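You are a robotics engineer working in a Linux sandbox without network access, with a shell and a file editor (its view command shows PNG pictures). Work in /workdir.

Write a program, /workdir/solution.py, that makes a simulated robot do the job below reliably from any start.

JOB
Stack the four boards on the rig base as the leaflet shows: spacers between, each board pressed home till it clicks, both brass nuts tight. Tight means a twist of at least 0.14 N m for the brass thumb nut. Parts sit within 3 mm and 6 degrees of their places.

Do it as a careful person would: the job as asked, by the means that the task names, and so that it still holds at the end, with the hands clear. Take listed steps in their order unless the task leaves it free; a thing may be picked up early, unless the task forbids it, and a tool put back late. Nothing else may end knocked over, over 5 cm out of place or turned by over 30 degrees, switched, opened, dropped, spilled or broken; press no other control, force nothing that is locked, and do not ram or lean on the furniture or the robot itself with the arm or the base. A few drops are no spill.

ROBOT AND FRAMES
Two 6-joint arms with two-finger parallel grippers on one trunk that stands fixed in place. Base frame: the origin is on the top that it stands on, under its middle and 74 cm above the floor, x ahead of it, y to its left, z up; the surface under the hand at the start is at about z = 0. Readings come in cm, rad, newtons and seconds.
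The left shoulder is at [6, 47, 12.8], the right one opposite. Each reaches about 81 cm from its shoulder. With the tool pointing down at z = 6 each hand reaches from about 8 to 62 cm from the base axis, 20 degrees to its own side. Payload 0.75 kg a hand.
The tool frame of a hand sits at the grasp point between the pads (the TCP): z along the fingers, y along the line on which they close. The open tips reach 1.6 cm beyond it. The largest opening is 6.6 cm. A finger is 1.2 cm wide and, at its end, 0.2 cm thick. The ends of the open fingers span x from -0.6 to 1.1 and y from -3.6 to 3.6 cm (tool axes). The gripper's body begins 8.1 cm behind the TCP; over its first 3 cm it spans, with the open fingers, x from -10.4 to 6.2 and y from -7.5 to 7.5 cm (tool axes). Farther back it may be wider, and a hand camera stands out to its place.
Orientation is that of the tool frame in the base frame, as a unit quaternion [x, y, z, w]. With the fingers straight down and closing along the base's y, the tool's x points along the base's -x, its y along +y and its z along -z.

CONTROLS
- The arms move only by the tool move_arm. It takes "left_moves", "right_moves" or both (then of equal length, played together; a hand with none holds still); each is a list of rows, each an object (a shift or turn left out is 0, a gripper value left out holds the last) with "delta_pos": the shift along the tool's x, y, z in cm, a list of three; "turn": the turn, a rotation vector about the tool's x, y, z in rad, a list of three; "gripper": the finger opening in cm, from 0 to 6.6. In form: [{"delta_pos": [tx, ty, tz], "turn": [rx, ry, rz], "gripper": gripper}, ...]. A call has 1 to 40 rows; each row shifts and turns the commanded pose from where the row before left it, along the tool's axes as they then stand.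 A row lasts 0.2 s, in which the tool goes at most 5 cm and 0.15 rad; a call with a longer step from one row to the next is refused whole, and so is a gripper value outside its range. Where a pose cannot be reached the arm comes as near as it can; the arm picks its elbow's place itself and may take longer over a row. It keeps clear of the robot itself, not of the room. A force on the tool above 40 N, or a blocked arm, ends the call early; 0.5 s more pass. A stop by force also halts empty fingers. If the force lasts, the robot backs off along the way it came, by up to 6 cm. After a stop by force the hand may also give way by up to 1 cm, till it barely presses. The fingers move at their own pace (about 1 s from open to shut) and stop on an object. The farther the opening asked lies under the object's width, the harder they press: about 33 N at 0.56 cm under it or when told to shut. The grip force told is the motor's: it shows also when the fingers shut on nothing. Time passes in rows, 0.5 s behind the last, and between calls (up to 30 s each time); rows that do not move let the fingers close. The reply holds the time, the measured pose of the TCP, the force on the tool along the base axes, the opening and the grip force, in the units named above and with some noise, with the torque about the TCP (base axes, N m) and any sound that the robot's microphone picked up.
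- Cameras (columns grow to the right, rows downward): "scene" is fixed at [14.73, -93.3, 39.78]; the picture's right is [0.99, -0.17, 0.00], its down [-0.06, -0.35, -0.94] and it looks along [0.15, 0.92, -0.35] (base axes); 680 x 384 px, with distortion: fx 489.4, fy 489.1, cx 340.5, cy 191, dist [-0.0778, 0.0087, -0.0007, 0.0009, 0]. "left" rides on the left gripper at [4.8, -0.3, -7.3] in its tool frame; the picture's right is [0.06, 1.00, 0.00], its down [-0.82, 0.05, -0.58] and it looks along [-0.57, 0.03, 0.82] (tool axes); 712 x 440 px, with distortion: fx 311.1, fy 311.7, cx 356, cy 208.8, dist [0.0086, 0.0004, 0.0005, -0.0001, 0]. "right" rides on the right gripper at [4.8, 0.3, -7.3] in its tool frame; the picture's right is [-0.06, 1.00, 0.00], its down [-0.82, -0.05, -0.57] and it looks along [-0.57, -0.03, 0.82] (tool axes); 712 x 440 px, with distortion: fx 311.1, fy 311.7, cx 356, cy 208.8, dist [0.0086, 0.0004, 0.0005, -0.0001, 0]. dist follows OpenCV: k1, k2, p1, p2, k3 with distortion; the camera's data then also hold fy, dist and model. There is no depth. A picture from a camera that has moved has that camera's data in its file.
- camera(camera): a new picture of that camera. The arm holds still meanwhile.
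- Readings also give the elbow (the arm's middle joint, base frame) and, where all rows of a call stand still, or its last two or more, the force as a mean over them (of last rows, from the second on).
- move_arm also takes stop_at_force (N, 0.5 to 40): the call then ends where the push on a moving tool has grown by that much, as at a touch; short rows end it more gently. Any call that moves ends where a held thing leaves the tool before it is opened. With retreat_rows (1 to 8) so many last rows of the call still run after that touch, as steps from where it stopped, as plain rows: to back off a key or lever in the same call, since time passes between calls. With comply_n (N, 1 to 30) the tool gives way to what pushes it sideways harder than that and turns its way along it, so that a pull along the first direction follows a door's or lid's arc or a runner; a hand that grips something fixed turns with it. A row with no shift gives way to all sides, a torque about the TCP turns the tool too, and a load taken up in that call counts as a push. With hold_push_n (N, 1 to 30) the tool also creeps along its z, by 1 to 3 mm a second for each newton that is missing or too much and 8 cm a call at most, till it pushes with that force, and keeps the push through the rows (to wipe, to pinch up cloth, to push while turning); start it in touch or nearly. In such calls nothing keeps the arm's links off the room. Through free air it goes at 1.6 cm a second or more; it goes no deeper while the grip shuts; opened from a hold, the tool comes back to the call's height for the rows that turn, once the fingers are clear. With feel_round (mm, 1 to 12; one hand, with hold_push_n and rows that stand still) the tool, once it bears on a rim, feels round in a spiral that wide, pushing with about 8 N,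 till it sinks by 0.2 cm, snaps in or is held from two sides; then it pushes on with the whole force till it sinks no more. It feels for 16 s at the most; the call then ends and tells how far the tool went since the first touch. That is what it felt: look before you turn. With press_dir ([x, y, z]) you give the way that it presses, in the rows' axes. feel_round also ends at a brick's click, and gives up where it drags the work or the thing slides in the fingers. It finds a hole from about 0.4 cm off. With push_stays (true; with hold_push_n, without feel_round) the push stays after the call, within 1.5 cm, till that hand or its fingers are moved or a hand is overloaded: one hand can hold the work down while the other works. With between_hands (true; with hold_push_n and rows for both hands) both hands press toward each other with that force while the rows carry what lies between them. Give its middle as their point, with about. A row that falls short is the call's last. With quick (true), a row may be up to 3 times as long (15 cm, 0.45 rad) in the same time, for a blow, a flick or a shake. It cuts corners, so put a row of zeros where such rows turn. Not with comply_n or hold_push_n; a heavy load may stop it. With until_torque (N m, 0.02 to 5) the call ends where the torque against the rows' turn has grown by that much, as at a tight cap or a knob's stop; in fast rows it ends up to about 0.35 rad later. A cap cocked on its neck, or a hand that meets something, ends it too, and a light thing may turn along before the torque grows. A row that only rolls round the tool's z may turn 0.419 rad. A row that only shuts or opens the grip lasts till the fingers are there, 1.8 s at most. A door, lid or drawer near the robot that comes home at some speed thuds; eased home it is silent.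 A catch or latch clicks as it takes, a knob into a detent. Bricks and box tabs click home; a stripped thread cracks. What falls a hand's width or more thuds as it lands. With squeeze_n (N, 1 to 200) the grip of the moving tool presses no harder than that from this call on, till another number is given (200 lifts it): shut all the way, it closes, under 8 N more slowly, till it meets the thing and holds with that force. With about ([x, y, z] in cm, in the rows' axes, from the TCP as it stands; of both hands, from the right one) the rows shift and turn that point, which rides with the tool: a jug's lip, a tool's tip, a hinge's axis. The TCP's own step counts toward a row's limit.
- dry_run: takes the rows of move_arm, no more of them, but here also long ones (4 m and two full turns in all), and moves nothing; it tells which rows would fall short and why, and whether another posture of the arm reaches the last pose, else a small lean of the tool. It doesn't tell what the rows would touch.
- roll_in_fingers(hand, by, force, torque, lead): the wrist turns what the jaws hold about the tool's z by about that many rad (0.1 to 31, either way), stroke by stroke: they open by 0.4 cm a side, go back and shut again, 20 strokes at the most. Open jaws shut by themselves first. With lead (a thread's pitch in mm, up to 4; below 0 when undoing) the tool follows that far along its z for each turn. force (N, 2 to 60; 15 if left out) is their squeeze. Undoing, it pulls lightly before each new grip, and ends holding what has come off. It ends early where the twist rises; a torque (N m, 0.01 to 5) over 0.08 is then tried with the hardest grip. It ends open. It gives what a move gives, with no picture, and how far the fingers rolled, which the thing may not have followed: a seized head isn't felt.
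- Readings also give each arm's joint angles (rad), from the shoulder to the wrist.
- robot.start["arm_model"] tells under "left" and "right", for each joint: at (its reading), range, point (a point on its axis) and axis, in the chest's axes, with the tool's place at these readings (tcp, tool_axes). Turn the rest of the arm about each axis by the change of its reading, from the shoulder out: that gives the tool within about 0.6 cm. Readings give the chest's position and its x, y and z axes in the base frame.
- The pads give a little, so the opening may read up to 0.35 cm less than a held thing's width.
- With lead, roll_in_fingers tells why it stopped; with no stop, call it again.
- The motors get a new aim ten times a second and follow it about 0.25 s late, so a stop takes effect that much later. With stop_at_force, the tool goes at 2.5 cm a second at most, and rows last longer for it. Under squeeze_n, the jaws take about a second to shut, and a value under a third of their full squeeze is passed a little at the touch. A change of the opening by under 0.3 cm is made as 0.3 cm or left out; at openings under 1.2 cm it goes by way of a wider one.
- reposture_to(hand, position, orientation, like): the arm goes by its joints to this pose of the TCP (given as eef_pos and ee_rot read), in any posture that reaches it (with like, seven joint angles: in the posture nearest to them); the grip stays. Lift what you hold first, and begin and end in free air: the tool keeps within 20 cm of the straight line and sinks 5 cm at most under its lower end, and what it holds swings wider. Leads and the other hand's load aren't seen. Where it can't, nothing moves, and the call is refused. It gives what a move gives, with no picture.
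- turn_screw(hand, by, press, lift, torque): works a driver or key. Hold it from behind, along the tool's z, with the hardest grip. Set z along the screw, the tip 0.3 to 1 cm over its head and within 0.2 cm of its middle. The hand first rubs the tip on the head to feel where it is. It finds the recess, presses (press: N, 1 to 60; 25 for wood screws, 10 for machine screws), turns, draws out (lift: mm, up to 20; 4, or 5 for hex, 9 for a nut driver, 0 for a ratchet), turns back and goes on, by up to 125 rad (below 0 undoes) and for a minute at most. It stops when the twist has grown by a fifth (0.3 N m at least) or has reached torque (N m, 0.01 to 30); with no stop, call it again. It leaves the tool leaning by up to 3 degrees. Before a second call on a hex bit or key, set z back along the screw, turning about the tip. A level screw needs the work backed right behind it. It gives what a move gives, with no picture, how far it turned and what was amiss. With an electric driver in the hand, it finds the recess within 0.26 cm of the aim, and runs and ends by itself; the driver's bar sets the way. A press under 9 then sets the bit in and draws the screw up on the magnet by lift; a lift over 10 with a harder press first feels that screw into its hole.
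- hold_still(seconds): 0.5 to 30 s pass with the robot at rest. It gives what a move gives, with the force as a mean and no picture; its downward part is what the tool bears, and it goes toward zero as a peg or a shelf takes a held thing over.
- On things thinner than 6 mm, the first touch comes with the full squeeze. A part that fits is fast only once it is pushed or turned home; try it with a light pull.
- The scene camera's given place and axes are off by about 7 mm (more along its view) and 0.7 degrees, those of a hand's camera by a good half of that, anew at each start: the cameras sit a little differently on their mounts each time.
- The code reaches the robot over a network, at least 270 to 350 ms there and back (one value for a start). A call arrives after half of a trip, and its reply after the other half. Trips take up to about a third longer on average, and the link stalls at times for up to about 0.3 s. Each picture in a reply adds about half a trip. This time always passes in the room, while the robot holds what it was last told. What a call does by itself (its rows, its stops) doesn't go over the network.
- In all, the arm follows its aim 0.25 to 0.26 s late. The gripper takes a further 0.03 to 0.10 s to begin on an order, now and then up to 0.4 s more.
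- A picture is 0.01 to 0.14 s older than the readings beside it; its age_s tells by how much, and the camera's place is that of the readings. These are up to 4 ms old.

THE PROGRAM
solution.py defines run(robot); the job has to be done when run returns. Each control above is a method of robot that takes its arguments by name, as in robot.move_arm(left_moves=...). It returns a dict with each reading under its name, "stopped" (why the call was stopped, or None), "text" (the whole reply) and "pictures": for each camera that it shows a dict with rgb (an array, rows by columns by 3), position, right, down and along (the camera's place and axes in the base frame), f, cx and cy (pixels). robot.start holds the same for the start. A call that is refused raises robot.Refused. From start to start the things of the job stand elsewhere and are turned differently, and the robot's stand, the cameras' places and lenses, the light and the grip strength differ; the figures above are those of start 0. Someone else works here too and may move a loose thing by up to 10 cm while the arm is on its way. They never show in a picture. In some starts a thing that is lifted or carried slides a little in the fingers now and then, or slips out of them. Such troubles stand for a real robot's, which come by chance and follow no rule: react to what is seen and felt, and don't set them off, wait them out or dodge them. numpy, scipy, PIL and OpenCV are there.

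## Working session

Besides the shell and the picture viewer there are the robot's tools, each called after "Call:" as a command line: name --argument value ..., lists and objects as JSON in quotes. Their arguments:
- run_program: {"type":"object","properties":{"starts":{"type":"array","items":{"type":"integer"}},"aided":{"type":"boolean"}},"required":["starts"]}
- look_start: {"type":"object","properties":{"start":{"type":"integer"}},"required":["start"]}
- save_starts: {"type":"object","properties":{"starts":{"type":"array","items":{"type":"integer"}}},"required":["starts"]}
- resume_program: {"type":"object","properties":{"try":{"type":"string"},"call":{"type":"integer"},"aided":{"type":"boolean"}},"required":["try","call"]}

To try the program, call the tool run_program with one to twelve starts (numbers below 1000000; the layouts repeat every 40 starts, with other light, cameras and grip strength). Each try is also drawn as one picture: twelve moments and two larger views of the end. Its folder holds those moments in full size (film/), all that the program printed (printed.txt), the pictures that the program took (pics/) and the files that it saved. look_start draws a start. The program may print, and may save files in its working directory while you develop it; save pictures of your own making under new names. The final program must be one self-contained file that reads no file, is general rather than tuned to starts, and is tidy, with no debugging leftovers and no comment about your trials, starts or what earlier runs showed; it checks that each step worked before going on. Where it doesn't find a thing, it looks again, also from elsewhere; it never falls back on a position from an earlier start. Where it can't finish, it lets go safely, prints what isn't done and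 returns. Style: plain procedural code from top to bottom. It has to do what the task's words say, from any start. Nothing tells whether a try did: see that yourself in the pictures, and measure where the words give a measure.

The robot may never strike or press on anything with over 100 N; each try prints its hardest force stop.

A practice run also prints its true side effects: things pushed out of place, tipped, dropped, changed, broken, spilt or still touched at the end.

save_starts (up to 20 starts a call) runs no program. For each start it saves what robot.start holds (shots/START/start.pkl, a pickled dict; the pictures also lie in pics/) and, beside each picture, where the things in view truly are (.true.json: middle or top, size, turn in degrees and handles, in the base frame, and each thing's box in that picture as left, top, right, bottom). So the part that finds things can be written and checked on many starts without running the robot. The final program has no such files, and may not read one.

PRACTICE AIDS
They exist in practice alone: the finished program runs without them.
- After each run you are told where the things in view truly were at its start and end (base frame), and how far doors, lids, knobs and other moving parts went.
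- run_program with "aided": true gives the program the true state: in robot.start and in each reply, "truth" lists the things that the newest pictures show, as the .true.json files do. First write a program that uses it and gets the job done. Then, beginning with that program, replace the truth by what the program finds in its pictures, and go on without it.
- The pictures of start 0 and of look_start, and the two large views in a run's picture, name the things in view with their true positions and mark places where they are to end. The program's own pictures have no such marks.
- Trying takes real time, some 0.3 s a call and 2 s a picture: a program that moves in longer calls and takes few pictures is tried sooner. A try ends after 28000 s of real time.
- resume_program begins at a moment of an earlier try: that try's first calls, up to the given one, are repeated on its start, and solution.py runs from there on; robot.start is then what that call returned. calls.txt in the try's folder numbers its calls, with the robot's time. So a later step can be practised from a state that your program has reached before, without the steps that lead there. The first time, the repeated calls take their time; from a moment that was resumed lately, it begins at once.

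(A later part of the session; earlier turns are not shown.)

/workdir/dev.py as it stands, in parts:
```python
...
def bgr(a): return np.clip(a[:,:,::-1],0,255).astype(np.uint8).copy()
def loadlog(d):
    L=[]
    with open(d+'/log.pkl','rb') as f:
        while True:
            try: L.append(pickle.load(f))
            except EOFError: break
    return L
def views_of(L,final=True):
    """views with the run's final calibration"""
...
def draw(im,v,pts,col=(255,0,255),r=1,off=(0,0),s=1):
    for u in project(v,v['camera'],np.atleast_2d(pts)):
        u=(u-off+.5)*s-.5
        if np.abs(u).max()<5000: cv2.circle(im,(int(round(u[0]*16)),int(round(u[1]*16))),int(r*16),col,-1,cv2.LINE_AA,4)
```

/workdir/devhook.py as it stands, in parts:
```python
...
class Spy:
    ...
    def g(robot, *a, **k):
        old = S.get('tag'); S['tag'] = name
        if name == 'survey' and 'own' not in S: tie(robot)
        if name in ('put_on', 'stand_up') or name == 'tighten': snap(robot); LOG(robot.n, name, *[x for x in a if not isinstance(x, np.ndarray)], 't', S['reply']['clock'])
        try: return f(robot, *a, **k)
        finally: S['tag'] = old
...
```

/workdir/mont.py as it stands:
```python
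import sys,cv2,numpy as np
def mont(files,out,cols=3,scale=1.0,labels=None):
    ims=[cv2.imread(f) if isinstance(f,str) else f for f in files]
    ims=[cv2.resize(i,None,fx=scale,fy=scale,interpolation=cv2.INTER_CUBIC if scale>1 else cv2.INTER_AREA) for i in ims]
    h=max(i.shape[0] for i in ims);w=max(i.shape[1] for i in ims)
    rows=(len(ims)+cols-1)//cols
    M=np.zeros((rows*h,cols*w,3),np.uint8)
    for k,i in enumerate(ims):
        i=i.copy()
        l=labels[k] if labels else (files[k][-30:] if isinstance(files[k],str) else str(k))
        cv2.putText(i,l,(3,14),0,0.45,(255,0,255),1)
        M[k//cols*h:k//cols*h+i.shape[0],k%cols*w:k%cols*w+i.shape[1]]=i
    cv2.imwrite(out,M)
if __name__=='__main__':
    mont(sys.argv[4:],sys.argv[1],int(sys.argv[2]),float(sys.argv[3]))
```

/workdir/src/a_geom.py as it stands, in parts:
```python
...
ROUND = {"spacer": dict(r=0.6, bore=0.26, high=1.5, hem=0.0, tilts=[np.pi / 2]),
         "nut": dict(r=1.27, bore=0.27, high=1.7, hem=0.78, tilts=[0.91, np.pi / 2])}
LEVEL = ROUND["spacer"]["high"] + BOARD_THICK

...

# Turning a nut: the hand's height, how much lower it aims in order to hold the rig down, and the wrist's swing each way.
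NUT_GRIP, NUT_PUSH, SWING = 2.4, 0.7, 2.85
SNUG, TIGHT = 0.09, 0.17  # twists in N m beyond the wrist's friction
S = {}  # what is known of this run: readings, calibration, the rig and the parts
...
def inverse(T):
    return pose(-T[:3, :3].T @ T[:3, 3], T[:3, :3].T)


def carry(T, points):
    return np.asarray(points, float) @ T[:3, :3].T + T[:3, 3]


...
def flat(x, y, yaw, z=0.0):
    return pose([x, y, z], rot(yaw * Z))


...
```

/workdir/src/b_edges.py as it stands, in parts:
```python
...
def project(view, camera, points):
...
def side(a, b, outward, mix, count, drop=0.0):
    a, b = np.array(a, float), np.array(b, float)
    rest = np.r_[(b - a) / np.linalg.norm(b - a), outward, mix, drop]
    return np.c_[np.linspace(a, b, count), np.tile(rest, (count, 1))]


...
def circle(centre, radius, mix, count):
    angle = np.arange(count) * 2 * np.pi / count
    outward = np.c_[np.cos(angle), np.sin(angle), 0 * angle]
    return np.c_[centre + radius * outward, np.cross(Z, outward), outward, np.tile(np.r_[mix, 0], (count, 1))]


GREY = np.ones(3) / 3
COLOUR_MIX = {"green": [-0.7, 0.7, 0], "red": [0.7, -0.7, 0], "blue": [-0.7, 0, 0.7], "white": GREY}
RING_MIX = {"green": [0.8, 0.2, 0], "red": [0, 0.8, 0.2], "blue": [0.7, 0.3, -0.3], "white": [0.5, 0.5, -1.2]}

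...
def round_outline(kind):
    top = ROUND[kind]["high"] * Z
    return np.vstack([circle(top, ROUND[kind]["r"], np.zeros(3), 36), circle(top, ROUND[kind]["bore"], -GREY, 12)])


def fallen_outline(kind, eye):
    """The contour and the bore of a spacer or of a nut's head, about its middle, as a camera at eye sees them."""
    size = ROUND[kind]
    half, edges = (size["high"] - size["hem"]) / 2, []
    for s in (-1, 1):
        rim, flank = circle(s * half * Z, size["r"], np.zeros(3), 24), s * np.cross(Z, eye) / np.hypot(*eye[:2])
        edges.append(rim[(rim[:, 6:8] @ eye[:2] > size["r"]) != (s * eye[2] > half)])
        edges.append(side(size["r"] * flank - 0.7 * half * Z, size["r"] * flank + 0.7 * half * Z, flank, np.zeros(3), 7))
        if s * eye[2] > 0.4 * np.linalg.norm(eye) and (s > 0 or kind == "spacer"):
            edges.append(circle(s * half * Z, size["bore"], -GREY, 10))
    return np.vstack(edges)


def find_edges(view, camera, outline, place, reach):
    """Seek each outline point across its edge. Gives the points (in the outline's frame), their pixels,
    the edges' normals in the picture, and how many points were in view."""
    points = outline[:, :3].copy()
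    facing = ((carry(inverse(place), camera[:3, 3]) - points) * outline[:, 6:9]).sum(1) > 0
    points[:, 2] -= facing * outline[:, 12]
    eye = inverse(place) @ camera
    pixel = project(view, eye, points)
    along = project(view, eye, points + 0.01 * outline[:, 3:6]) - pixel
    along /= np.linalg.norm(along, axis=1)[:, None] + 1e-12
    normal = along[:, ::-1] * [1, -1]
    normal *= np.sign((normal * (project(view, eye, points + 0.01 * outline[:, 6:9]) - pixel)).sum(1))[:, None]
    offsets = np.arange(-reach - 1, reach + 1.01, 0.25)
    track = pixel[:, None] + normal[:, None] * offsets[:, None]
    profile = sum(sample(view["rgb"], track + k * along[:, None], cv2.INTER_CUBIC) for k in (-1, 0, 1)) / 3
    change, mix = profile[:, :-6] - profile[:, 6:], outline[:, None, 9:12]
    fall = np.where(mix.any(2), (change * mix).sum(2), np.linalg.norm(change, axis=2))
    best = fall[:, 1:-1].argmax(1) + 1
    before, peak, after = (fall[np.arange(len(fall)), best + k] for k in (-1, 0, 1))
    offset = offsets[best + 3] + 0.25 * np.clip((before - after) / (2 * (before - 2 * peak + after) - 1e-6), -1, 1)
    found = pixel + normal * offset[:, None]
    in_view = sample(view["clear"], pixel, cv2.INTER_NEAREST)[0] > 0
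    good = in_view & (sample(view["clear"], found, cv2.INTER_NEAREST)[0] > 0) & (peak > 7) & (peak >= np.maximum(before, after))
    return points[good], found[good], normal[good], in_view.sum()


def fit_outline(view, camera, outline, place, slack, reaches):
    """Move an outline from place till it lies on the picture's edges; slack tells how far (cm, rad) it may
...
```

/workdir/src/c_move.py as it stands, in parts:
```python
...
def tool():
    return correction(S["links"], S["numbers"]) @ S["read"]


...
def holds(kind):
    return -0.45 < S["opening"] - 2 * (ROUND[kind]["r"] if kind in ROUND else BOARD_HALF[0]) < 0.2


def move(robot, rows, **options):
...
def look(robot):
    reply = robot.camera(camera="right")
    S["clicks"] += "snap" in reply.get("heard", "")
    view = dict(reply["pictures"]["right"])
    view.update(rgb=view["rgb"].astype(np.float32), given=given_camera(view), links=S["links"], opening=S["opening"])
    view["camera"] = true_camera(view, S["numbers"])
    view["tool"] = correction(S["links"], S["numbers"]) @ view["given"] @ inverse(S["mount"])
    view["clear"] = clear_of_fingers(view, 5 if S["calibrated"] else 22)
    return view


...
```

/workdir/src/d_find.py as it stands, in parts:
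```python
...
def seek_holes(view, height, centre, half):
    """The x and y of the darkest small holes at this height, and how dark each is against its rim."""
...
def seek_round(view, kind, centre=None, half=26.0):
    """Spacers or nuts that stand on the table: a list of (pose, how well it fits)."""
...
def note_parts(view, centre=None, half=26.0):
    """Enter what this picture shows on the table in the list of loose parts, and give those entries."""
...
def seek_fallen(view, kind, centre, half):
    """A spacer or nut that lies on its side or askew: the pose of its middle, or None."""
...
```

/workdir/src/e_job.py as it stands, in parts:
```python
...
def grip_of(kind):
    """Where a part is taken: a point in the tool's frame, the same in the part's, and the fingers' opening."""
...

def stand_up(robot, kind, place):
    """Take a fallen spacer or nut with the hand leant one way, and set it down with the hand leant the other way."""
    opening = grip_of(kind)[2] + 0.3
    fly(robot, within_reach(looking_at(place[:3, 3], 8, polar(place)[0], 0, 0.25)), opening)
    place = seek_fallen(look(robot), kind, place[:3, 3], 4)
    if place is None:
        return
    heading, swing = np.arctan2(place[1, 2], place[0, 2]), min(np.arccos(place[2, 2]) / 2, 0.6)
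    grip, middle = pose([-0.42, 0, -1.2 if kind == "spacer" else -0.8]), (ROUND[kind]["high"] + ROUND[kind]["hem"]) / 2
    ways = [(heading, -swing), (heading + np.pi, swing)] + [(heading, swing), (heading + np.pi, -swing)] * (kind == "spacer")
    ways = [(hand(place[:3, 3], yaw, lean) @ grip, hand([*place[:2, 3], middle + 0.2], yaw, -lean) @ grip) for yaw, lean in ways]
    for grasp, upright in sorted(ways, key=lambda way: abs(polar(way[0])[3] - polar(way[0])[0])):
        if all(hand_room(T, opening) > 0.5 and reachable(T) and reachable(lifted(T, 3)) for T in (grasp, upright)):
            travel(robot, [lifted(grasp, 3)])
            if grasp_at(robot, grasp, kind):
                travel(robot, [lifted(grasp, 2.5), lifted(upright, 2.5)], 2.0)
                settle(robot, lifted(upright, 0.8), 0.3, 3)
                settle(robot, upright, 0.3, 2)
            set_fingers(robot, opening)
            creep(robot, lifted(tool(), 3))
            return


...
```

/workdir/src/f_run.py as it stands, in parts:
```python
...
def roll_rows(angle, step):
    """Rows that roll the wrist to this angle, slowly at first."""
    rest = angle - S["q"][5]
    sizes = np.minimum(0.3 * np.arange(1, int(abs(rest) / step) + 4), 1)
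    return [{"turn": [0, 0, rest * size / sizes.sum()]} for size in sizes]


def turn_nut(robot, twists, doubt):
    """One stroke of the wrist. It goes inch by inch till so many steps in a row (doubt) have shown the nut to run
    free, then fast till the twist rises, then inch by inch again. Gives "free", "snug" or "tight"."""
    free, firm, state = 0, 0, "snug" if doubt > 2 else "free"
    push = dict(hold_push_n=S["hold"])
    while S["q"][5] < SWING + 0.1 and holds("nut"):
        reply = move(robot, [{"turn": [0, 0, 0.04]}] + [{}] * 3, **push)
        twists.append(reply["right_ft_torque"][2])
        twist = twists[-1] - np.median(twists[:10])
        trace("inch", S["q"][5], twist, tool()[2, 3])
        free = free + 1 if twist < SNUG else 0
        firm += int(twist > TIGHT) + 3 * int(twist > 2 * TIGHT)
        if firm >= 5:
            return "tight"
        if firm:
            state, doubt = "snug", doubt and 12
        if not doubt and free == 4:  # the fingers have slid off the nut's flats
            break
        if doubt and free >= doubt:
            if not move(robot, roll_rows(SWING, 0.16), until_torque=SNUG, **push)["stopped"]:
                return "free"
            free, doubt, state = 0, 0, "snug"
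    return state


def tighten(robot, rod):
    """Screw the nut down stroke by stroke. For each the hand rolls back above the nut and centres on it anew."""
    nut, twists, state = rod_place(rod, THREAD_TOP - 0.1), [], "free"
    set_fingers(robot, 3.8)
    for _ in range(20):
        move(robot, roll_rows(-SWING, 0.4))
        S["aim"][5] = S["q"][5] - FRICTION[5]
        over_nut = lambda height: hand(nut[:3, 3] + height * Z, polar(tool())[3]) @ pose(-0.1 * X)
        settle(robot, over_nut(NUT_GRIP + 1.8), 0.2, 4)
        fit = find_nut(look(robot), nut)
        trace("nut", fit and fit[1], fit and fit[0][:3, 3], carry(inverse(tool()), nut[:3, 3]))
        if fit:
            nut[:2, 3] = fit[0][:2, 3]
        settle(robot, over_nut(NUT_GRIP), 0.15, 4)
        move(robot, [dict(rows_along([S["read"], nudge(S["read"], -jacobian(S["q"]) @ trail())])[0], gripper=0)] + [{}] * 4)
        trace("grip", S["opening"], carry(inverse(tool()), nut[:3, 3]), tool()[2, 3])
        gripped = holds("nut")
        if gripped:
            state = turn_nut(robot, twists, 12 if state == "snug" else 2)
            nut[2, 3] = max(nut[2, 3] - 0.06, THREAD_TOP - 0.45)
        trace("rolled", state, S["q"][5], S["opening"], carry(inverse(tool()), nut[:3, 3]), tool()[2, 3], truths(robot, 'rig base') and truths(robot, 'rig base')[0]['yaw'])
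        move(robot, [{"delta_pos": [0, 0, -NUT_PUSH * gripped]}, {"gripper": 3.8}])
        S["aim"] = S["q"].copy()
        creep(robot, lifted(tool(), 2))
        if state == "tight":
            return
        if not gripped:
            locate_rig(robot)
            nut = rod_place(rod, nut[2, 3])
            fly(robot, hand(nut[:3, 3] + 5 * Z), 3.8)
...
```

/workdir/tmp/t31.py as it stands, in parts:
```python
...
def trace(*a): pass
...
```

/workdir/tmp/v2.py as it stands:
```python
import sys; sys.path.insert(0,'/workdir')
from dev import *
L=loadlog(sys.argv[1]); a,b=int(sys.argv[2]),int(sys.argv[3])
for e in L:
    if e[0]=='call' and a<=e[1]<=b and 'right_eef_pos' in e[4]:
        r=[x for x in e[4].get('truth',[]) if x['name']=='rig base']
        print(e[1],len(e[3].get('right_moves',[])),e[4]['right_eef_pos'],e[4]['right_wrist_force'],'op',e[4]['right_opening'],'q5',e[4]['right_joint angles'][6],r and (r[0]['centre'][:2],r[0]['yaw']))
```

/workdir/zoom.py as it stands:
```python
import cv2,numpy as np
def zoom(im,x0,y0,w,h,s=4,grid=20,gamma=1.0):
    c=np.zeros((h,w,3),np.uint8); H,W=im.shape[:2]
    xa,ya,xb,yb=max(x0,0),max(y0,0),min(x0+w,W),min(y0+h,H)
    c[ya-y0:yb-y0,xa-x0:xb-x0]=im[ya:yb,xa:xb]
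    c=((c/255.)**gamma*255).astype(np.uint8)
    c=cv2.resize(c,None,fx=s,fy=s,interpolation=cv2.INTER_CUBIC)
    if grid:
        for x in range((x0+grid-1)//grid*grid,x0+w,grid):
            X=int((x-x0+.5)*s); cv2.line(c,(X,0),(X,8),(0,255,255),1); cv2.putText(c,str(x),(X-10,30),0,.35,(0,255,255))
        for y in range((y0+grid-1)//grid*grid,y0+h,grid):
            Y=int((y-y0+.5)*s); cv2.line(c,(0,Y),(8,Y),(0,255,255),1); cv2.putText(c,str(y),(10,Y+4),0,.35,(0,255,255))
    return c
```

```bash
cd /workdir; cat > tmp/nl.py <<'EOF'
import sys,glob,re
for f in sorted(glob.glob('runs/%s/trace.txt'%sys.argv[1])):
    print(f.split('/')[1]); o=None
    for l in open(f):
        w=re.sub(r'[\[\],]',' ',l).split()
        if len(w)<2: continue
        if w[1]=='tighten':
            if o: print(o)
            o=' rod%s:'%w[2]
        if o is None: continue
        if w[1]=='nut' and w[2]=='None': o+=' NOFIT'
        if w[1]=='grip': z=float(w[6]); ins=[]; op=w[2]
        if w[1]=='inch': ins.append(w[3])
        if w[0]=='!' and 'torque' in l: ins.append('|')
        if w[1]=='rolled':
            o+=' (%.1f%+.2f%s)'%(z,float(w[8])-z,'' if w[2]=='free' and len(ins)==2 and op!='0.00' else ' op%s %s q%s %s yaw%s'%(op,w[2],w[3],' '.join(x.replace('0.','.') for x in ins),w[9]))
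    print(o)
EOF
python3 tmp/nl.py '022_*'
```

```text
022_start17
 rod-1: (11.2-0.12) (11.5-0.18) (11.2-0.17) (11.2-0.22) (10.9-0.14) (11.2-0.20) (11.0-0.19 op2.35 tight q2.50 .04 -.02 | .30 .34 .28 .22 .26 yaw-90.00)
 rod1: (11.5-0.17) (11.3-0.36) (11.1-0.23) (11.3-0.25) (11.0-0.23) (10.9-0.23) (10.9-0.45 op2.31 tight q1.78 -.11 .03 | .25 .27 .26 .19 .33 yaw-91.00)
022_start19
 rod-1: (11.5-0.15) (11.3-0.15) (11.2-0.15) (11.2-0.14) (11.1-0.17) (11.0-0.17) (11.0-0.29 op2.36 tight q2.09 -.07 -.02 | .14 .31 .21 .24 .25 .23 yaw-90.00)
 rod1: (11.2-1.77) (11.3-0.36 op2.20 free q2.85 .14 .06 .04 yaw-94.00) (11.2-0.33) (11.0-0.62) (11.4-0.37) (10.8-0.62) (11.0-0.74 op2.36 tight q2.40 -.04 .02 | .30 .27 .20 .23 .23 yaw-94.00)
022_start2
 rod-1: (11.1-0.14) (11.3-0.14) (11.3-0.16) (11.1-0.18) (11.0-0.16) (10.9-0.14 op2.34 free q2.85 -.05 .12 .04 .01 yaw-90.00) (11.0-0.19 op2.34 tight q2.22 -.07 .07 | .28 .30 .35 yaw-90.00)
 rod1: (11.4-0.24) (11.4-0.19) (11.2-0.23) (11.1-0.18) (11.1-0.20) (11.1-0.22) (10.9-0.21 op2.31 tight q1.76 -.03 -.00 | .29 .44 yaw-92.00)
022_start35
 rod-1: (11.4-0.11) (11.2-0.17) (11.2-0.16) (11.1-0.17) (10.9-0.13) (10.9-0.15) (11.0-0.22 op2.34 tight q1.51 -.01 -.02 | .24 .30 .32 .39 yaw-90.00)
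 rod1: (11.3-0.17) (11.3-0.18) (11.2-0.30) (11.1-0.27) (11.2-0.29) (11.1-0.23) (10.9-1.04 op2.34 snug q2.42 -.06 -.02 | .20 .29 .21 .18 .14 .09 -.02 .01 -.06 -.15 yaw-91.00) (11.0-0.14 op2.26 tight q-2.58 -.11 .05 .23 .32 .22 .23 .28 yaw-91.00)
022_start4
 rod-1: (11.4-0.14) (11.3-0.12) (11.3-0.13) (11.2-0.16) (11.0-0.15) (10.9-0.16) (11.1-0.18 op2.35 tight q1.64 .01 .04 | .28 .28 .34 .43 yaw-90.00)
 rod1: (11.2-0.37) (11.3-0.35) (11.2-0.58) (11.2-0.28) (11.2-0.25) (11.2-0.21) (11.0-0.27 op2.33 tight q1.62 .00 -.01 | .17 .39 .40 yaw-90.00)
022_start8
 rod-1: (11.2-0.21) (11.3-0.20 op2.32 free q2.85 .04 .13 .12 .04 .03 yaw-90.00) (11.2-0.15) (11.0-0.15) (11.1-0.13) (11.2-0.18) (11.0-0.21 op2.32 tight q2.25 -.05 .09 -.01 .01 | .12 .37 .22 yaw-90.00)
 rod1: (11.4-0.68) (11.2-0.45) (11.1-0.33) (11.4-0.19) (11.2-0.23) (11.0-0.27) (11.0-0.71) (10.8-0.70 op2.38 snug q-2.34 -.03 -.04 | .09 -.02 .00 .04 yaw-89.00) (11.0-1.15 op2.38 snug q-2.17 -.13 -.16 -.22 -.10 -.01 .03 .11 .15 .23 .20 .18 .18 .14 .06 .11 .12 -.10 yaw-89.00) (10.9-1.40 op2.35 snug q-2.32 -.16 -.19 -.14 -.04 .00 .10 .16 .16 .29 .19 .13 .16 .13 yaw-87.00) (11.0-0.52 op2.35 tight q-2.42 -.09 -.17 -.27 -.12 .00 .09 .23 .29 .21 .25 .19 yaw-87.00)
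```

```bash
cd /workdir; cat tmp/nutlog.py | head -20; python3 - <<'EOF'
import sys,glob; sys.path.insert(0,'/workdir')
from dev import *
L=loadlog('runs/022_start8')
t=[t for e in L if e[0]=='call' for t in e[4].get('truth',[]) if t['name']=='brass thumb nut']
print(t[-1]); 
EOF
ls runs/022_start8; cat runs/022_start8/*.json 2>/dev/null | head -c 600
```

```text
import sys; sys.path.insert(0,'/workdir')
from dev import *
for d in sys.argv[1:]:
    L=loadlog(d); last=None; print(d)
    for e in L:
        if e[0]=='call' and e[4].get('truth') and 'right_eef_pos' in e[4]:
            r=[x for x in e[4]['truth'] if x['name']=='rig base']
            n=[x for x in e[4]['truth'] if x['name']=='brass thumb nut' and x['centre'][2]>9 and np.hypot(*(np.array(x['centre'][:2])-e[4]['right_eef_pos'][:2]))<3]
            cur=r and (r[0]['centre'][:2],r[0]['yaw'])
            if 'until_torque' in e[3] or (cur and last and (abs(cur[1]-last[1])>=1 or np.abs(np.subtract(cur[0],last[0])).max()>0.15)):
                print(e[1],'T' if 'until_torque' in e[3] else ' ',cur,[(x['centre'],x['yaw']) for x in n],'q',e[4]['right_joint angles'][6],'op',e[4]['right_opening'],'gf',e[4]['right_gripper_force'],(e[4]['stopped'] or '')[15:60])
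            last=cur or last
{'name': 'brass thumb nut', 'centre': [34.4, -22.6, 9.5], 'size': [2.3, 2.3, 1.7], 'yaw': 103.0, 'tilt': 0, 'foot_top_z': [8.6, 10.3]}
calls.txt
film
film.png
log.pkl
pics
printed.txt
solution.py
trace.txt
```

```bash
cd /workdir; cat > tmp/turns.py <<'EOF'
import sys,glob,re; sys.path.insert(0,'/workdir')
from dev import *
for d in sorted(glob.glob('runs/'+sys.argv[1])):
    L=loadlog(d); T=open(d+'/trace.txt').read(); out=[]
    for m in re.finditer(r'^(\d+) tighten',T,re.M):
        n=int(m.group(1)); e=re.search(r'(\d+) rolled tight',T[m.end():])
        if not e: out.append('none'); continue
        def at(n):
            for c in L:
                if c[0]=='call' and c[1]>=n and 'right_eef_pos' in c[4]:
                    t=[x for x in c[4].get('truth',[]) if x['name']=='brass thumb nut' and x['centre'][2]>9 and np.hypot(*(np.array(x['centre'][:2])-c[4]['right_eef_pos'][:2]))<3]
                    r=[x for x in c[4].get('truth',[]) if x['name']=='rig base']
                    if t and r: return t[0]['yaw']-r[0]['yaw']
            return np.nan
        out.append('%.0f'%((at(n)-at(int(e.group(1))+2)+180)%360-180))
    print(d[5:],out,end='; ')
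EOF
python3 tmp/turns.py '02[12]_*'
```

```text
021_start14 ['0', '0']; 021_start17 ['0', '2']; 021_start18 ['4', '0']; 021_start19 []; 021_start2 ['0', 'none']; 021_start25 ['1', '5']; 021_start27 ['15', '0']; 021_start32 ['15', '0']; 021_start35 ['0']; 021_start4 ['-1', 'none']; 021_start5 ['17', '14']; 021_start9 ['1', '-1']; 022_start17 ['10', '0']; 022_start19 ['0', '3']; 022_start2 ['16', '0']; 022_start35 ['0', '-1']; 022_start4 ['0', '1']; 022_start8 ['0', '-9']; 
```

```bash
cd /workdir; python3 - <<'EOF'
p='src/f_run.py'; s=open(p).read()
a=s.index('def turn_nut('); b=s.index('def tighten(')
s=s[:a]+'''def turn_nut(robot, torques, doubt):
    """One stroke of the wrist, pressing down lest the rig turn along. It goes inch by inch till so many steps in a
    row (doubt) have shown the nut to run free, then fast till the twist rises, then inch by inch again.
    Gives "free", "snug" or "tight"."""
    free, state = 0, "snug" if doubt > 2 else "free"
    while S["q"][5] < SWING + 0.1 and holds("nut"):
        reply = move(robot, [{"turn": [0, 0, 0.04]}] + [{}] * 3, hold_push_n=NUT_PUSH)
        torques.append(reply["right_ft_torque"][2])
        twists = torques - np.median(torques[:10])
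        trace("inch", S["q"][5], twists[-1], tool()[2, 3])
        if (twists > TIGHT).sum() + 3 * (twists > 2 * TIGHT).sum() >= 7:
            return "tight"
        if twists[-1] > TIGHT:
            state, doubt = "snug", doubt and 12
        free = free + 1 if twists[-1] < SNUG else 0
        if not doubt and free == 4:  # the fingers have slid off the nut's flats
            break
        if doubt and free >= doubt:
            if not move(robot, roll_rows(SWING, 0.16), until_torque=SNUG, hold_push_n=NUT_PUSH)["stopped"]:
                return "free"
            free, doubt, state = 0, 0, "snug"
    return state


'''+s[b:]
s=s.replace('nut, twists, state =','nut, torques, state =').replace('turn_nut(robot, twists, 12','turn_nut(robot, torques, 12')
s=s.replace('-NUT_PUSH * gripped','-0.6 * gripped')
open(p,'w').write(s)
p='src/a_geom.py'; s=open(p).read()
s=s.replace('NUT_GRIP, NUT_PUSH, SWING = 2.4, 0.7, 2.85','NUT_GRIP, NUT_PUSH, SWING = 2.4, 6, 2.85')
s=s.replace("# Turning a nut: the hand's height, how much lower it aims in order to hold the rig down, and the wrist's swing each way.","# Turning a nut: the hand's height over its underside, the push on it in N, and the wrist's swing each way.")
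open(p,'w').write(s)
EOF
cat tmp/t31.py; python3 tmp/v2.py runs/021_start14 397 402 | cut -c1-120
```

```text
import sys; sys.path.insert(0,'/workdir')
from dev import *
def trace(*a): pass
import dev; dev.trace=trace
ims=[]
for s,ns in [(2,(106,108,79,146)),(30,(90,92,142,156,199)),(32,(197,259,261,156)),(21,(73,75,87,176)),(11,(136,))]:
    L=loadlog('runs/020_start%d'%s); V=views_of(L,final=False); calls={e[1]:e for e in L if e[0]=='call'}
    for v in V:
        if v['n'] in ns:
            S.update(v['S']); own=S.get('own',np.eye(4))
            T=[t for t in calls[v['n']][4]['truth'] if 8<t.get('tilt',0)<170 and ('spacer' in t['name'] or 'brass' in t['name'])]
            c=v['camera'][:3,3]; g=v['tool'][:3,3]
            if not T: continue
            t=min(T,key=lambda t:np.linalg.norm(carry(own,t['centre'])[:2]-g[:2])); u=project(v,v['camera'],carry(own,t['centre']))
            w=100 if c[2]<20 else 60
            z=cv2.resize(zoom(bgr(v['rgb']),int(u[0])-w//2,int(u[1])-w//2,w,w,3,0),(210,210)); cv2.putText(z,'%d:%d %s'%(s,v['n'],t['tilt']),(2,14),0,.45,(255,0,255),1); ims.append(z)
mont(ims,'tmp/o.png',6,1,labels=[' ']*99)
S.update(V[-1]['S'])
for d in (18,24,30,36,42,48,54):
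    print(d,[ (yo,[l for l in (-0.6,-0.45,-0.3,0.3,0.45,0.6,0.75) if joints_for(hand([*(S['shoulder'][:2]+d*np.array([.8,.6])),4],0.64+yo,l)) is None]) for yo in (0,0.8,1.57,2.4,3.1)])
397 2 [23.92, -26.01, 3.7] [2.2, 0.4, 3.9] op 3.88 q5 0.272 ([35.5, -22.0], -90.0)
398 4 [23.82, -26.12, 2.08] [-0.6, 1.5, 3.2] op 3.88 q5 0.269 ([35.5, -22.0], -90.0)
399 1 [23.77, -26.1, 2.06] [0.4, 2.5, 3.8] op 2.24 q5 0.258 ([35.5, -22.0], -90.0)
400 4 [23.8, -26.19, 4.56] [-2.3, -0.8, 0.0] op 0.0 q5 0.26 ([35.5, -22.0], -90.0)
401 1 [23.78, -26.2, 4.57] [-1.9, -2.7, 1.5] op 3.52 q5 0.26 ([35.5, -22.0], -90.0)
402 3 [23.79, -26.13, 6.82] [0.1, -0.8, -5.4] op 3.52 q5 0.258 ([35.5, -22.0], -90.0)
```

```bash
cd /workdir; python3 - <<'EOF'
p='src/b_edges.py'; s=open(p).read()
a=s.index('def fallen_outline('); b=s.index('def find_edges(')
s=s[:a]+'''def fallen_outline(kind, eye):
    """The contour and the bore of a spacer or nut, about the middle of its widest part, as a camera at eye sees them."""
    size, mix = ROUND[kind], ROUND_MIX[kind]
    half, edges = (size["high"] - size["hem"]) / 2, []
    for s in (-1, 1):
        rim, flank = circle(s * half * Z, size["r"], mix, 24), s * np.cross(Z, eye) / np.hypot(*eye[:2])
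        edges.append(rim[(rim[:, 6:8] @ eye[:2] > size["r"]) != (s * eye[2] > half)])
        edges.append(side(size["r"] * flank - 0.7 * half * Z, size["r"] * flank + 0.7 * half * Z, flank, mix, 7))
        if s * eye[2] > 0.4 * np.linalg.norm(eye) and (s > 0 or kind == "spacer"):
            edges.append(circle(s * half * Z, size["bore"], -GREY, 10))
        elif s > 0 and kind == "nut":
            end = -(half + size["hem"]) * Z
            edges += [side(end + 0.4 * flank, end - 0.4 * flank, -Z, mix, 6)]
            edges += [side(end + k * COLLAR_R * flank + 0.1 * Z, end + k * COLLAR_R * flank + 0.5 * Z, k * flank, mix, 4) for k in (-1, 1)]
    return np.vstack(edges)


'''+s[b:]
s=s.replace('''RING_MIX =''','''ROUND_MIX = {"spacer": [0, 0, 1], "nut": [0.4, 0.4, -1]}
RING_MIX =''')
open(p,'w').write(s)
p='src/a_geom.py'; s=open(p).read()
s=s.replace('LEVEL = ROUND','COLLAR_R = 0.5\nLEVEL = ROUND')
open(p,'w').write(s)
EOF
cat > tmp/t42.py <<'EOF'
import sys,glob; sys.path.insert(0,'/workdir')
from dev import *
import dev
TR=[]; dev.trace=lambda *a:TR.append(a)
from multiprocessing import Pool
def one(d):
    L=loadlog(d); V=views_of(L,final=False); calls={e[1]:e for e in L if e[0]=='call'}; ims=[]; fp=[]
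    for v in V:
        if not (v['tag'] or '').startswith(('fallen','stand')): continue
        S.update(v['S']); own=S.get('own',np.eye(4)); g=v['tool'][:3,3]
        if v['tag']!='stand_up': note_parts(v)
        for kind,nm in (('spacer','spacer'),('nut','brass')):
            T=[t for t in calls[v['n']][4]['truth'] if 8<t.get('tilt',0)<170 and nm in t['name']]
            T=[t for t in T if np.linalg.norm(carry(own,t['centre'])[:2]-g[:2])<8]
            if not T:
                if v['tag']!='stand_up':
                    f=seek_fallen(v,kind,g,14)
                    if TR[-1][1] and TR[-1][1]>.45: fp.append((kind,round(float(TR[-1][1]),2)))
                continue
            t=min(T,key=lambda t:np.linalg.norm(carry(own,t['centre'])[:2]-g[:2])); c=carry(own,t['centre'])
            f=seek_fallen(v,kind,c,4 if v['tag']=='stand_up' else 14); a=TR[-1]
            u=project(v,v['camera'],c); w=100 if v['camera'][2,3]<20 else 60; o=(int(u[0])-w//2,int(u[1])-w//2)
            z=cv2.resize(zoom(bgr(v['rgb']),*o,w,w,3,0),(150,150))
            if f is not None: draw(z,v,carry(f,fallen_outline(kind,carry(inverse(f),v['camera'][:3,3]))[:,:3]),(255,0,0),.8,np.array(o),150/w)
            up=[p['score'] for p in S['parts'] if p['kind']==kind and np.linalg.norm(p['place'][:2,3]-c[:2])<1.2]
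            cv2.putText(z,'%d %s %.2f %s'%(v['n'],t['tilt'],a[1] or 0,'UP%.2f'%up[0] if up else ''),(2,12),0,.4,(255,0,255),1); ims.append(z)
    return ims,fp
ims=[]
with Pool(6) as p:
    for i,fp in p.map(one,sorted(glob.glob('runs/020_*'))): ims+=i; print(fp)
mont(ims[:54],'tmp/o.png',9,1,labels=[' ']*99); print(len(ims))
EOF
time python3 tmp/t42.py
```

```text
[]
[]
[('spacer', 0.76), ('spacer', 0.61), ('spacer', 0.63)]
[('spacer', 0.68), ('spacer', 0.67), ('spacer', 0.71), ('spacer', 0.75), ('spacer', 0.47), ('spacer', 0.58), ('spacer', 0.73), ('spacer', 0.53)]
[('spacer', 0.61), ('spacer', 0.47)]
[('spacer', 0.46)]
104
real	0m56.256s
user	1m44.501s
sys	0m2.374s
```

View /workdir/tmp/o.png

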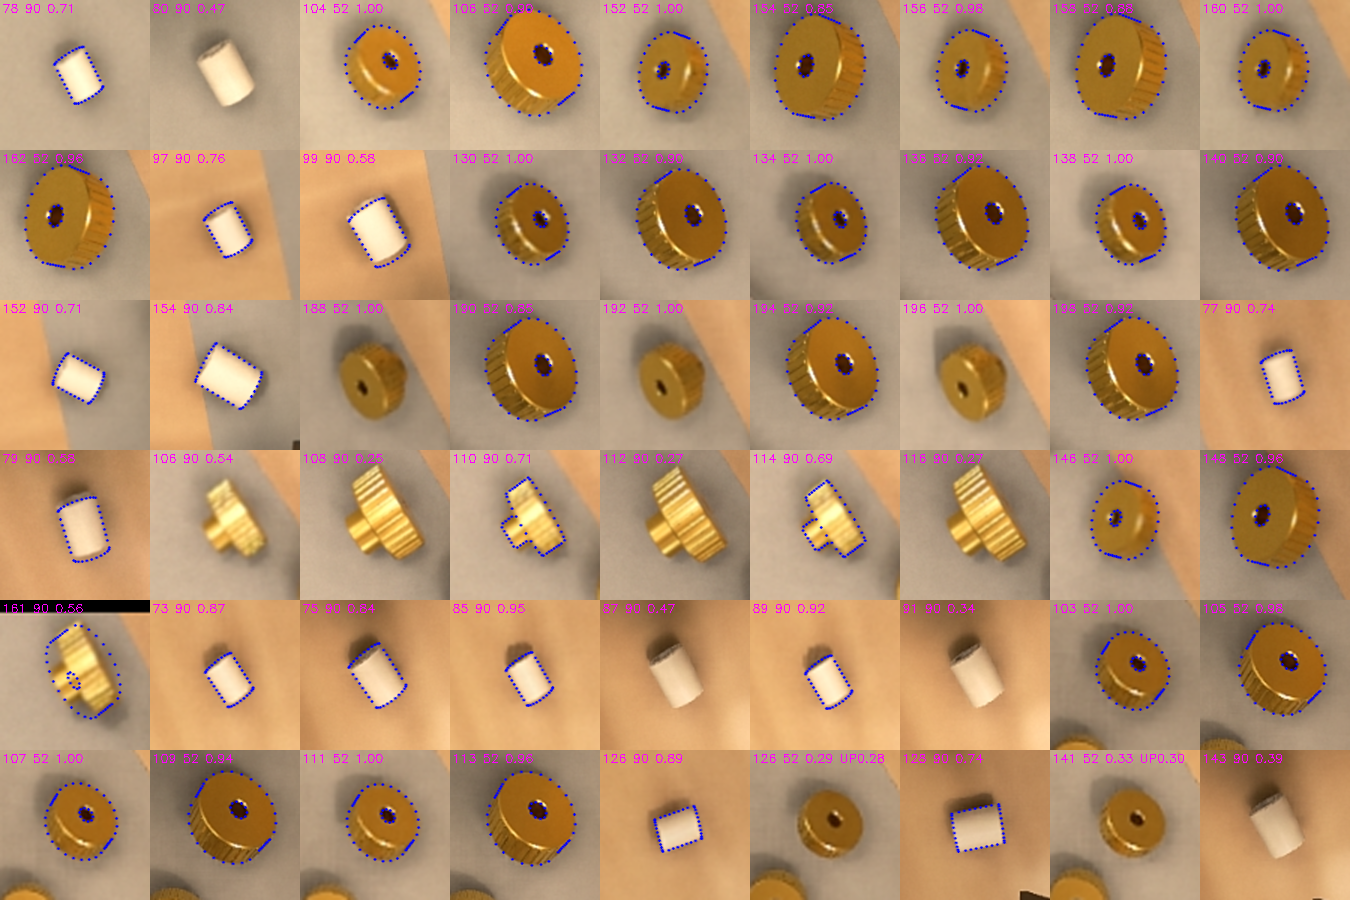

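```bash
cd /workdir; cat > tmp/t43.py <<'EOF'
import sys,glob; sys.path.insert(0,'/workdir')
from dev import *
import dev
TR=[]; dev.trace=lambda *a:TR.append(a)
from multiprocessing import Pool
def one(d):
    L=loadlog(d); V=views_of(L,final=False); calls={e[1]:e for e in L if e[0]=='call'}; ims=[]; sh=[]
    for v in V:
        S.update(v['S']); own=S.get('own',np.eye(4)); g=v['tool'][:3,3]
        if not S['calibrated'] or S['load']: continue
        T=[t for t in calls[v['n']][4]['truth'] if 'brass' in t['name'] and t['centre'][2]<3]
        for (x,y),depth in zip(*seek_holes(v,1.7,None,26)):
            for t in T:
                if np.linalg.norm(carry(own,t['centre'])[:2]-[x,y])<1.0:
                    f=fit_outline(v,v['camera'],round_outline('nut'),flat(x,y,0),[.2,.2,0,0,0,0],(3,2,1.5))
                    if any(np.linalg.norm(p[:2,3]-[x,y])<.3 and s>.27 for p,s in seek_round(v,'nut',np.array([x,y]),3)): sh.append((t['tilt'],g[2]<12,f[1]))
        if g[2]>14 and (v['tag'] or '').startswith(('fallen','survey')):
            note_parts(v)
            for kind,nm in (('spacer','spacer'),('nut','brass')):
                f=seek_fallen(v,kind,g,14)
                if f is not None and not any(nm in t['name'] and t['tilt']>8 and np.linalg.norm(carry(own,t['centre'])[:2]-f[:2,3])<1.2 for t in calls[v['n']][4]['truth']):
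                    u=project(v,v['camera'],f[:3,3]); w=60; o=(int(u[0])-w//2,int(u[1])-w//2)
                    z=cv2.resize(zoom(bgr(v['rgb']),*o,w,w,3,0),(150,150))
                    draw(z,v,carry(f,fallen_outline(kind,carry(inverse(f),v['camera'][:3,3]))[:,:3]),(255,0,0),.8,np.array(o),150/w)
                    cv2.putText(z,'%d %s %.2f'%(v['n'],kind,TR[-1][1]),(2,12),0,.4,(255,0,255),1); ims.append(z)
    return ims,sh
ims=[];SH=[]
with Pool(6) as p:
    for i,sh in p.map(one,sorted(glob.glob('runs/020_*'))): ims+=i; SH+=sh
SH=np.array(SH)
for tl in (0,1):
    for cl in (0,1):
        x=SH[((SH[:,0]>8)==tl)&(SH[:,1]==cl),2]; print('tilted',tl,'close',cl,len(x),len(x) and np.percentile(x,[0,2,10,50,100]))
mont(ims[:27],'tmp/o.png',9,1,labels=[' ']*99); print(len(ims))
EOF
time python3 tmp/t43.py
```

```text
tilted 0 close 0 61 [0.71 0.74 0.79 0.94 1.  ]
tilted 0 close 1 25 [0.46 0.46 0.49 0.62 0.94]
tilted 1 close 0 4 [0.46 0.46 0.46 0.48 0.6 ]
tilted 1 close 1 0 0
12
real	1m36.022s
user	3m4.740s
sys	0m4.687s
```

View /workdir/tmp/o.png

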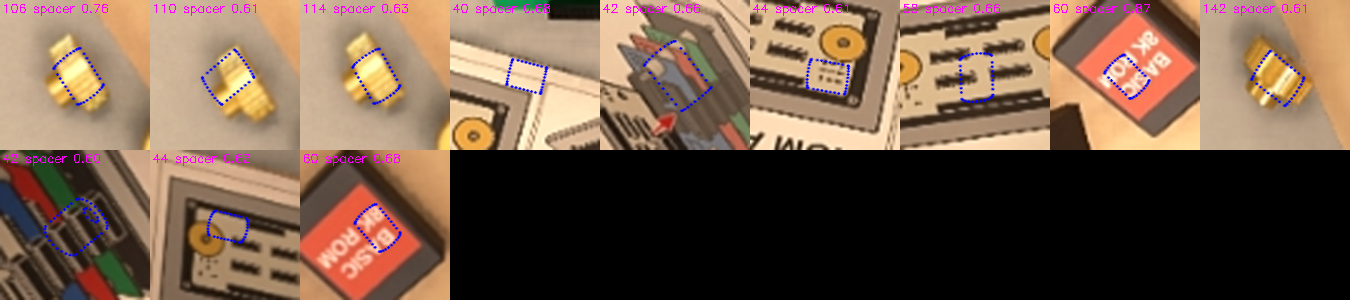

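```bash
cd /workdir; cat > tmp/t44.py <<'EOF'
import sys,glob; sys.path.insert(0,'/workdir')
from dev import *
import dev
dev.trace=lambda *a:0
from multiprocessing import Pool
def one(d):
    L=loadlog(d); V=views_of(L,final=False); calls={e[1]:e for e in L if e[0]=='call'}; ims=[]; sh=[]
    for v in V:
        S.update(v['S']); own=S.get('own',np.eye(4)); g=v['tool'][:3,3]
        if v['tag']!='pick' or g[2]>8: continue
        for kind,nm in (('spacer','spacer'),('nut','brass')):
            if abs(v['opening']-grip_of(kind)[2])>.3: continue
            T=[t for t in calls[v['n']][4]['truth'] if nm in t['name'] and t['centre'][2]<2]
            if not T: continue
            c=min((carry(own,t['centre']) for t in T),key=lambda c:np.linalg.norm(c[:2]-g[:2]))
            H=[h for h in seek_holes(v,ROUND[kind]['high'],c,3)[0] if np.linalg.norm(h-c[:2])<.9]
            if not H: sh.append((kind=='nut',-1,-1,0,0,0)); continue
            x,y=H[0]; mid=(ROUND[kind]['high']+ROUND[kind]['hem'])/2
            f=fit_outline(v,v['camera'],round_outline(kind),flat(x,y,0),[.2,.2,0,0,0,0],(3,2,1.5))
            P=flat(x,y,0,mid); O=fallen_outline(kind,carry(inverse(P),v['camera'][:3,3]))
            f2=fit_outline(v,v['camera'],O,P,[.2,.2,0.1,0,0,0],(4,3,2))
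            sc=[s for p,s in seek_round(v,kind,c,3) if np.linalg.norm(p[:2,3]-[x,y])<.4]
            sh.append((kind=='nut',f[1],f2[1],np.linalg.norm(f[0][:2,3]-f2[0][:2,3]),f2[0][2,3]-mid,sc[0] if sc else 0))
            if f[1]<.5 or not sc:
                u=project(v,v['camera'],c); w=110; o=(int(u[0])-w//2,int(u[1])-w//2)
                z=cv2.resize(zoom(bgr(v['rgb']),*o,w,w,3,0),(220,220))
                draw(z,v,carry(f2[0],O[:,:3]),(255,0,0),.8,np.array(o),220/w); draw(z,v,carry(f[0],round_outline(kind)[:,:3]),(0,0,255),.8,np.array(o),220/w)
                cv2.putText(z,'%s %d %.2f %.2f %.2f'%(d[-2:],v['n'],f[1],f2[1],sh[-1][-1]),(2,12),0,.45,(255,0,255),1); ims.append(z)
    return ims,sh
ims=[];SH=[]
with Pool(8) as p:
    for i,sh in p.map(one,sorted(glob.glob('runs/02[12]_*')+glob.glob('runs/018_*'))): ims+=i; SH+=sh
SH=np.array(SH)
for k in (0,1):
    x=SH[SH[:,0]==k]; print(k,len(x)); print(np.percentile(x[:,1:],[0,2,10,50,100],axis=0).T)
mont(ims[:18],'tmp/o.png',6,1,labels=[' ']*99); print(len(ims))
EOF
time python3 tmp/t44.py
```

```text
0 155
[[-1.   -1.    0.36  0.98  1.  ]
 [-1.   -1.    0.71  0.88  0.96]
 [ 0.    0.    0.    0.01  0.21]
 [-0.13 -0.05 -0.02  0.02  0.1 ]
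 [ 0.    0.    0.    1.    1.58]]
1 61
[[-1.   -1.    0.22  0.6   1.  ]
 [-1.   -1.    0.38  0.62  0.81]
 [ 0.    0.    0.01  0.02  0.24]
 [-0.06 -0.05 -0.02  0.01  0.16]
 [ 0.    0.    0.    0.41  0.95]]
30
real	0m10.733s
user	0m17.017s
sys	0m3.820s
```

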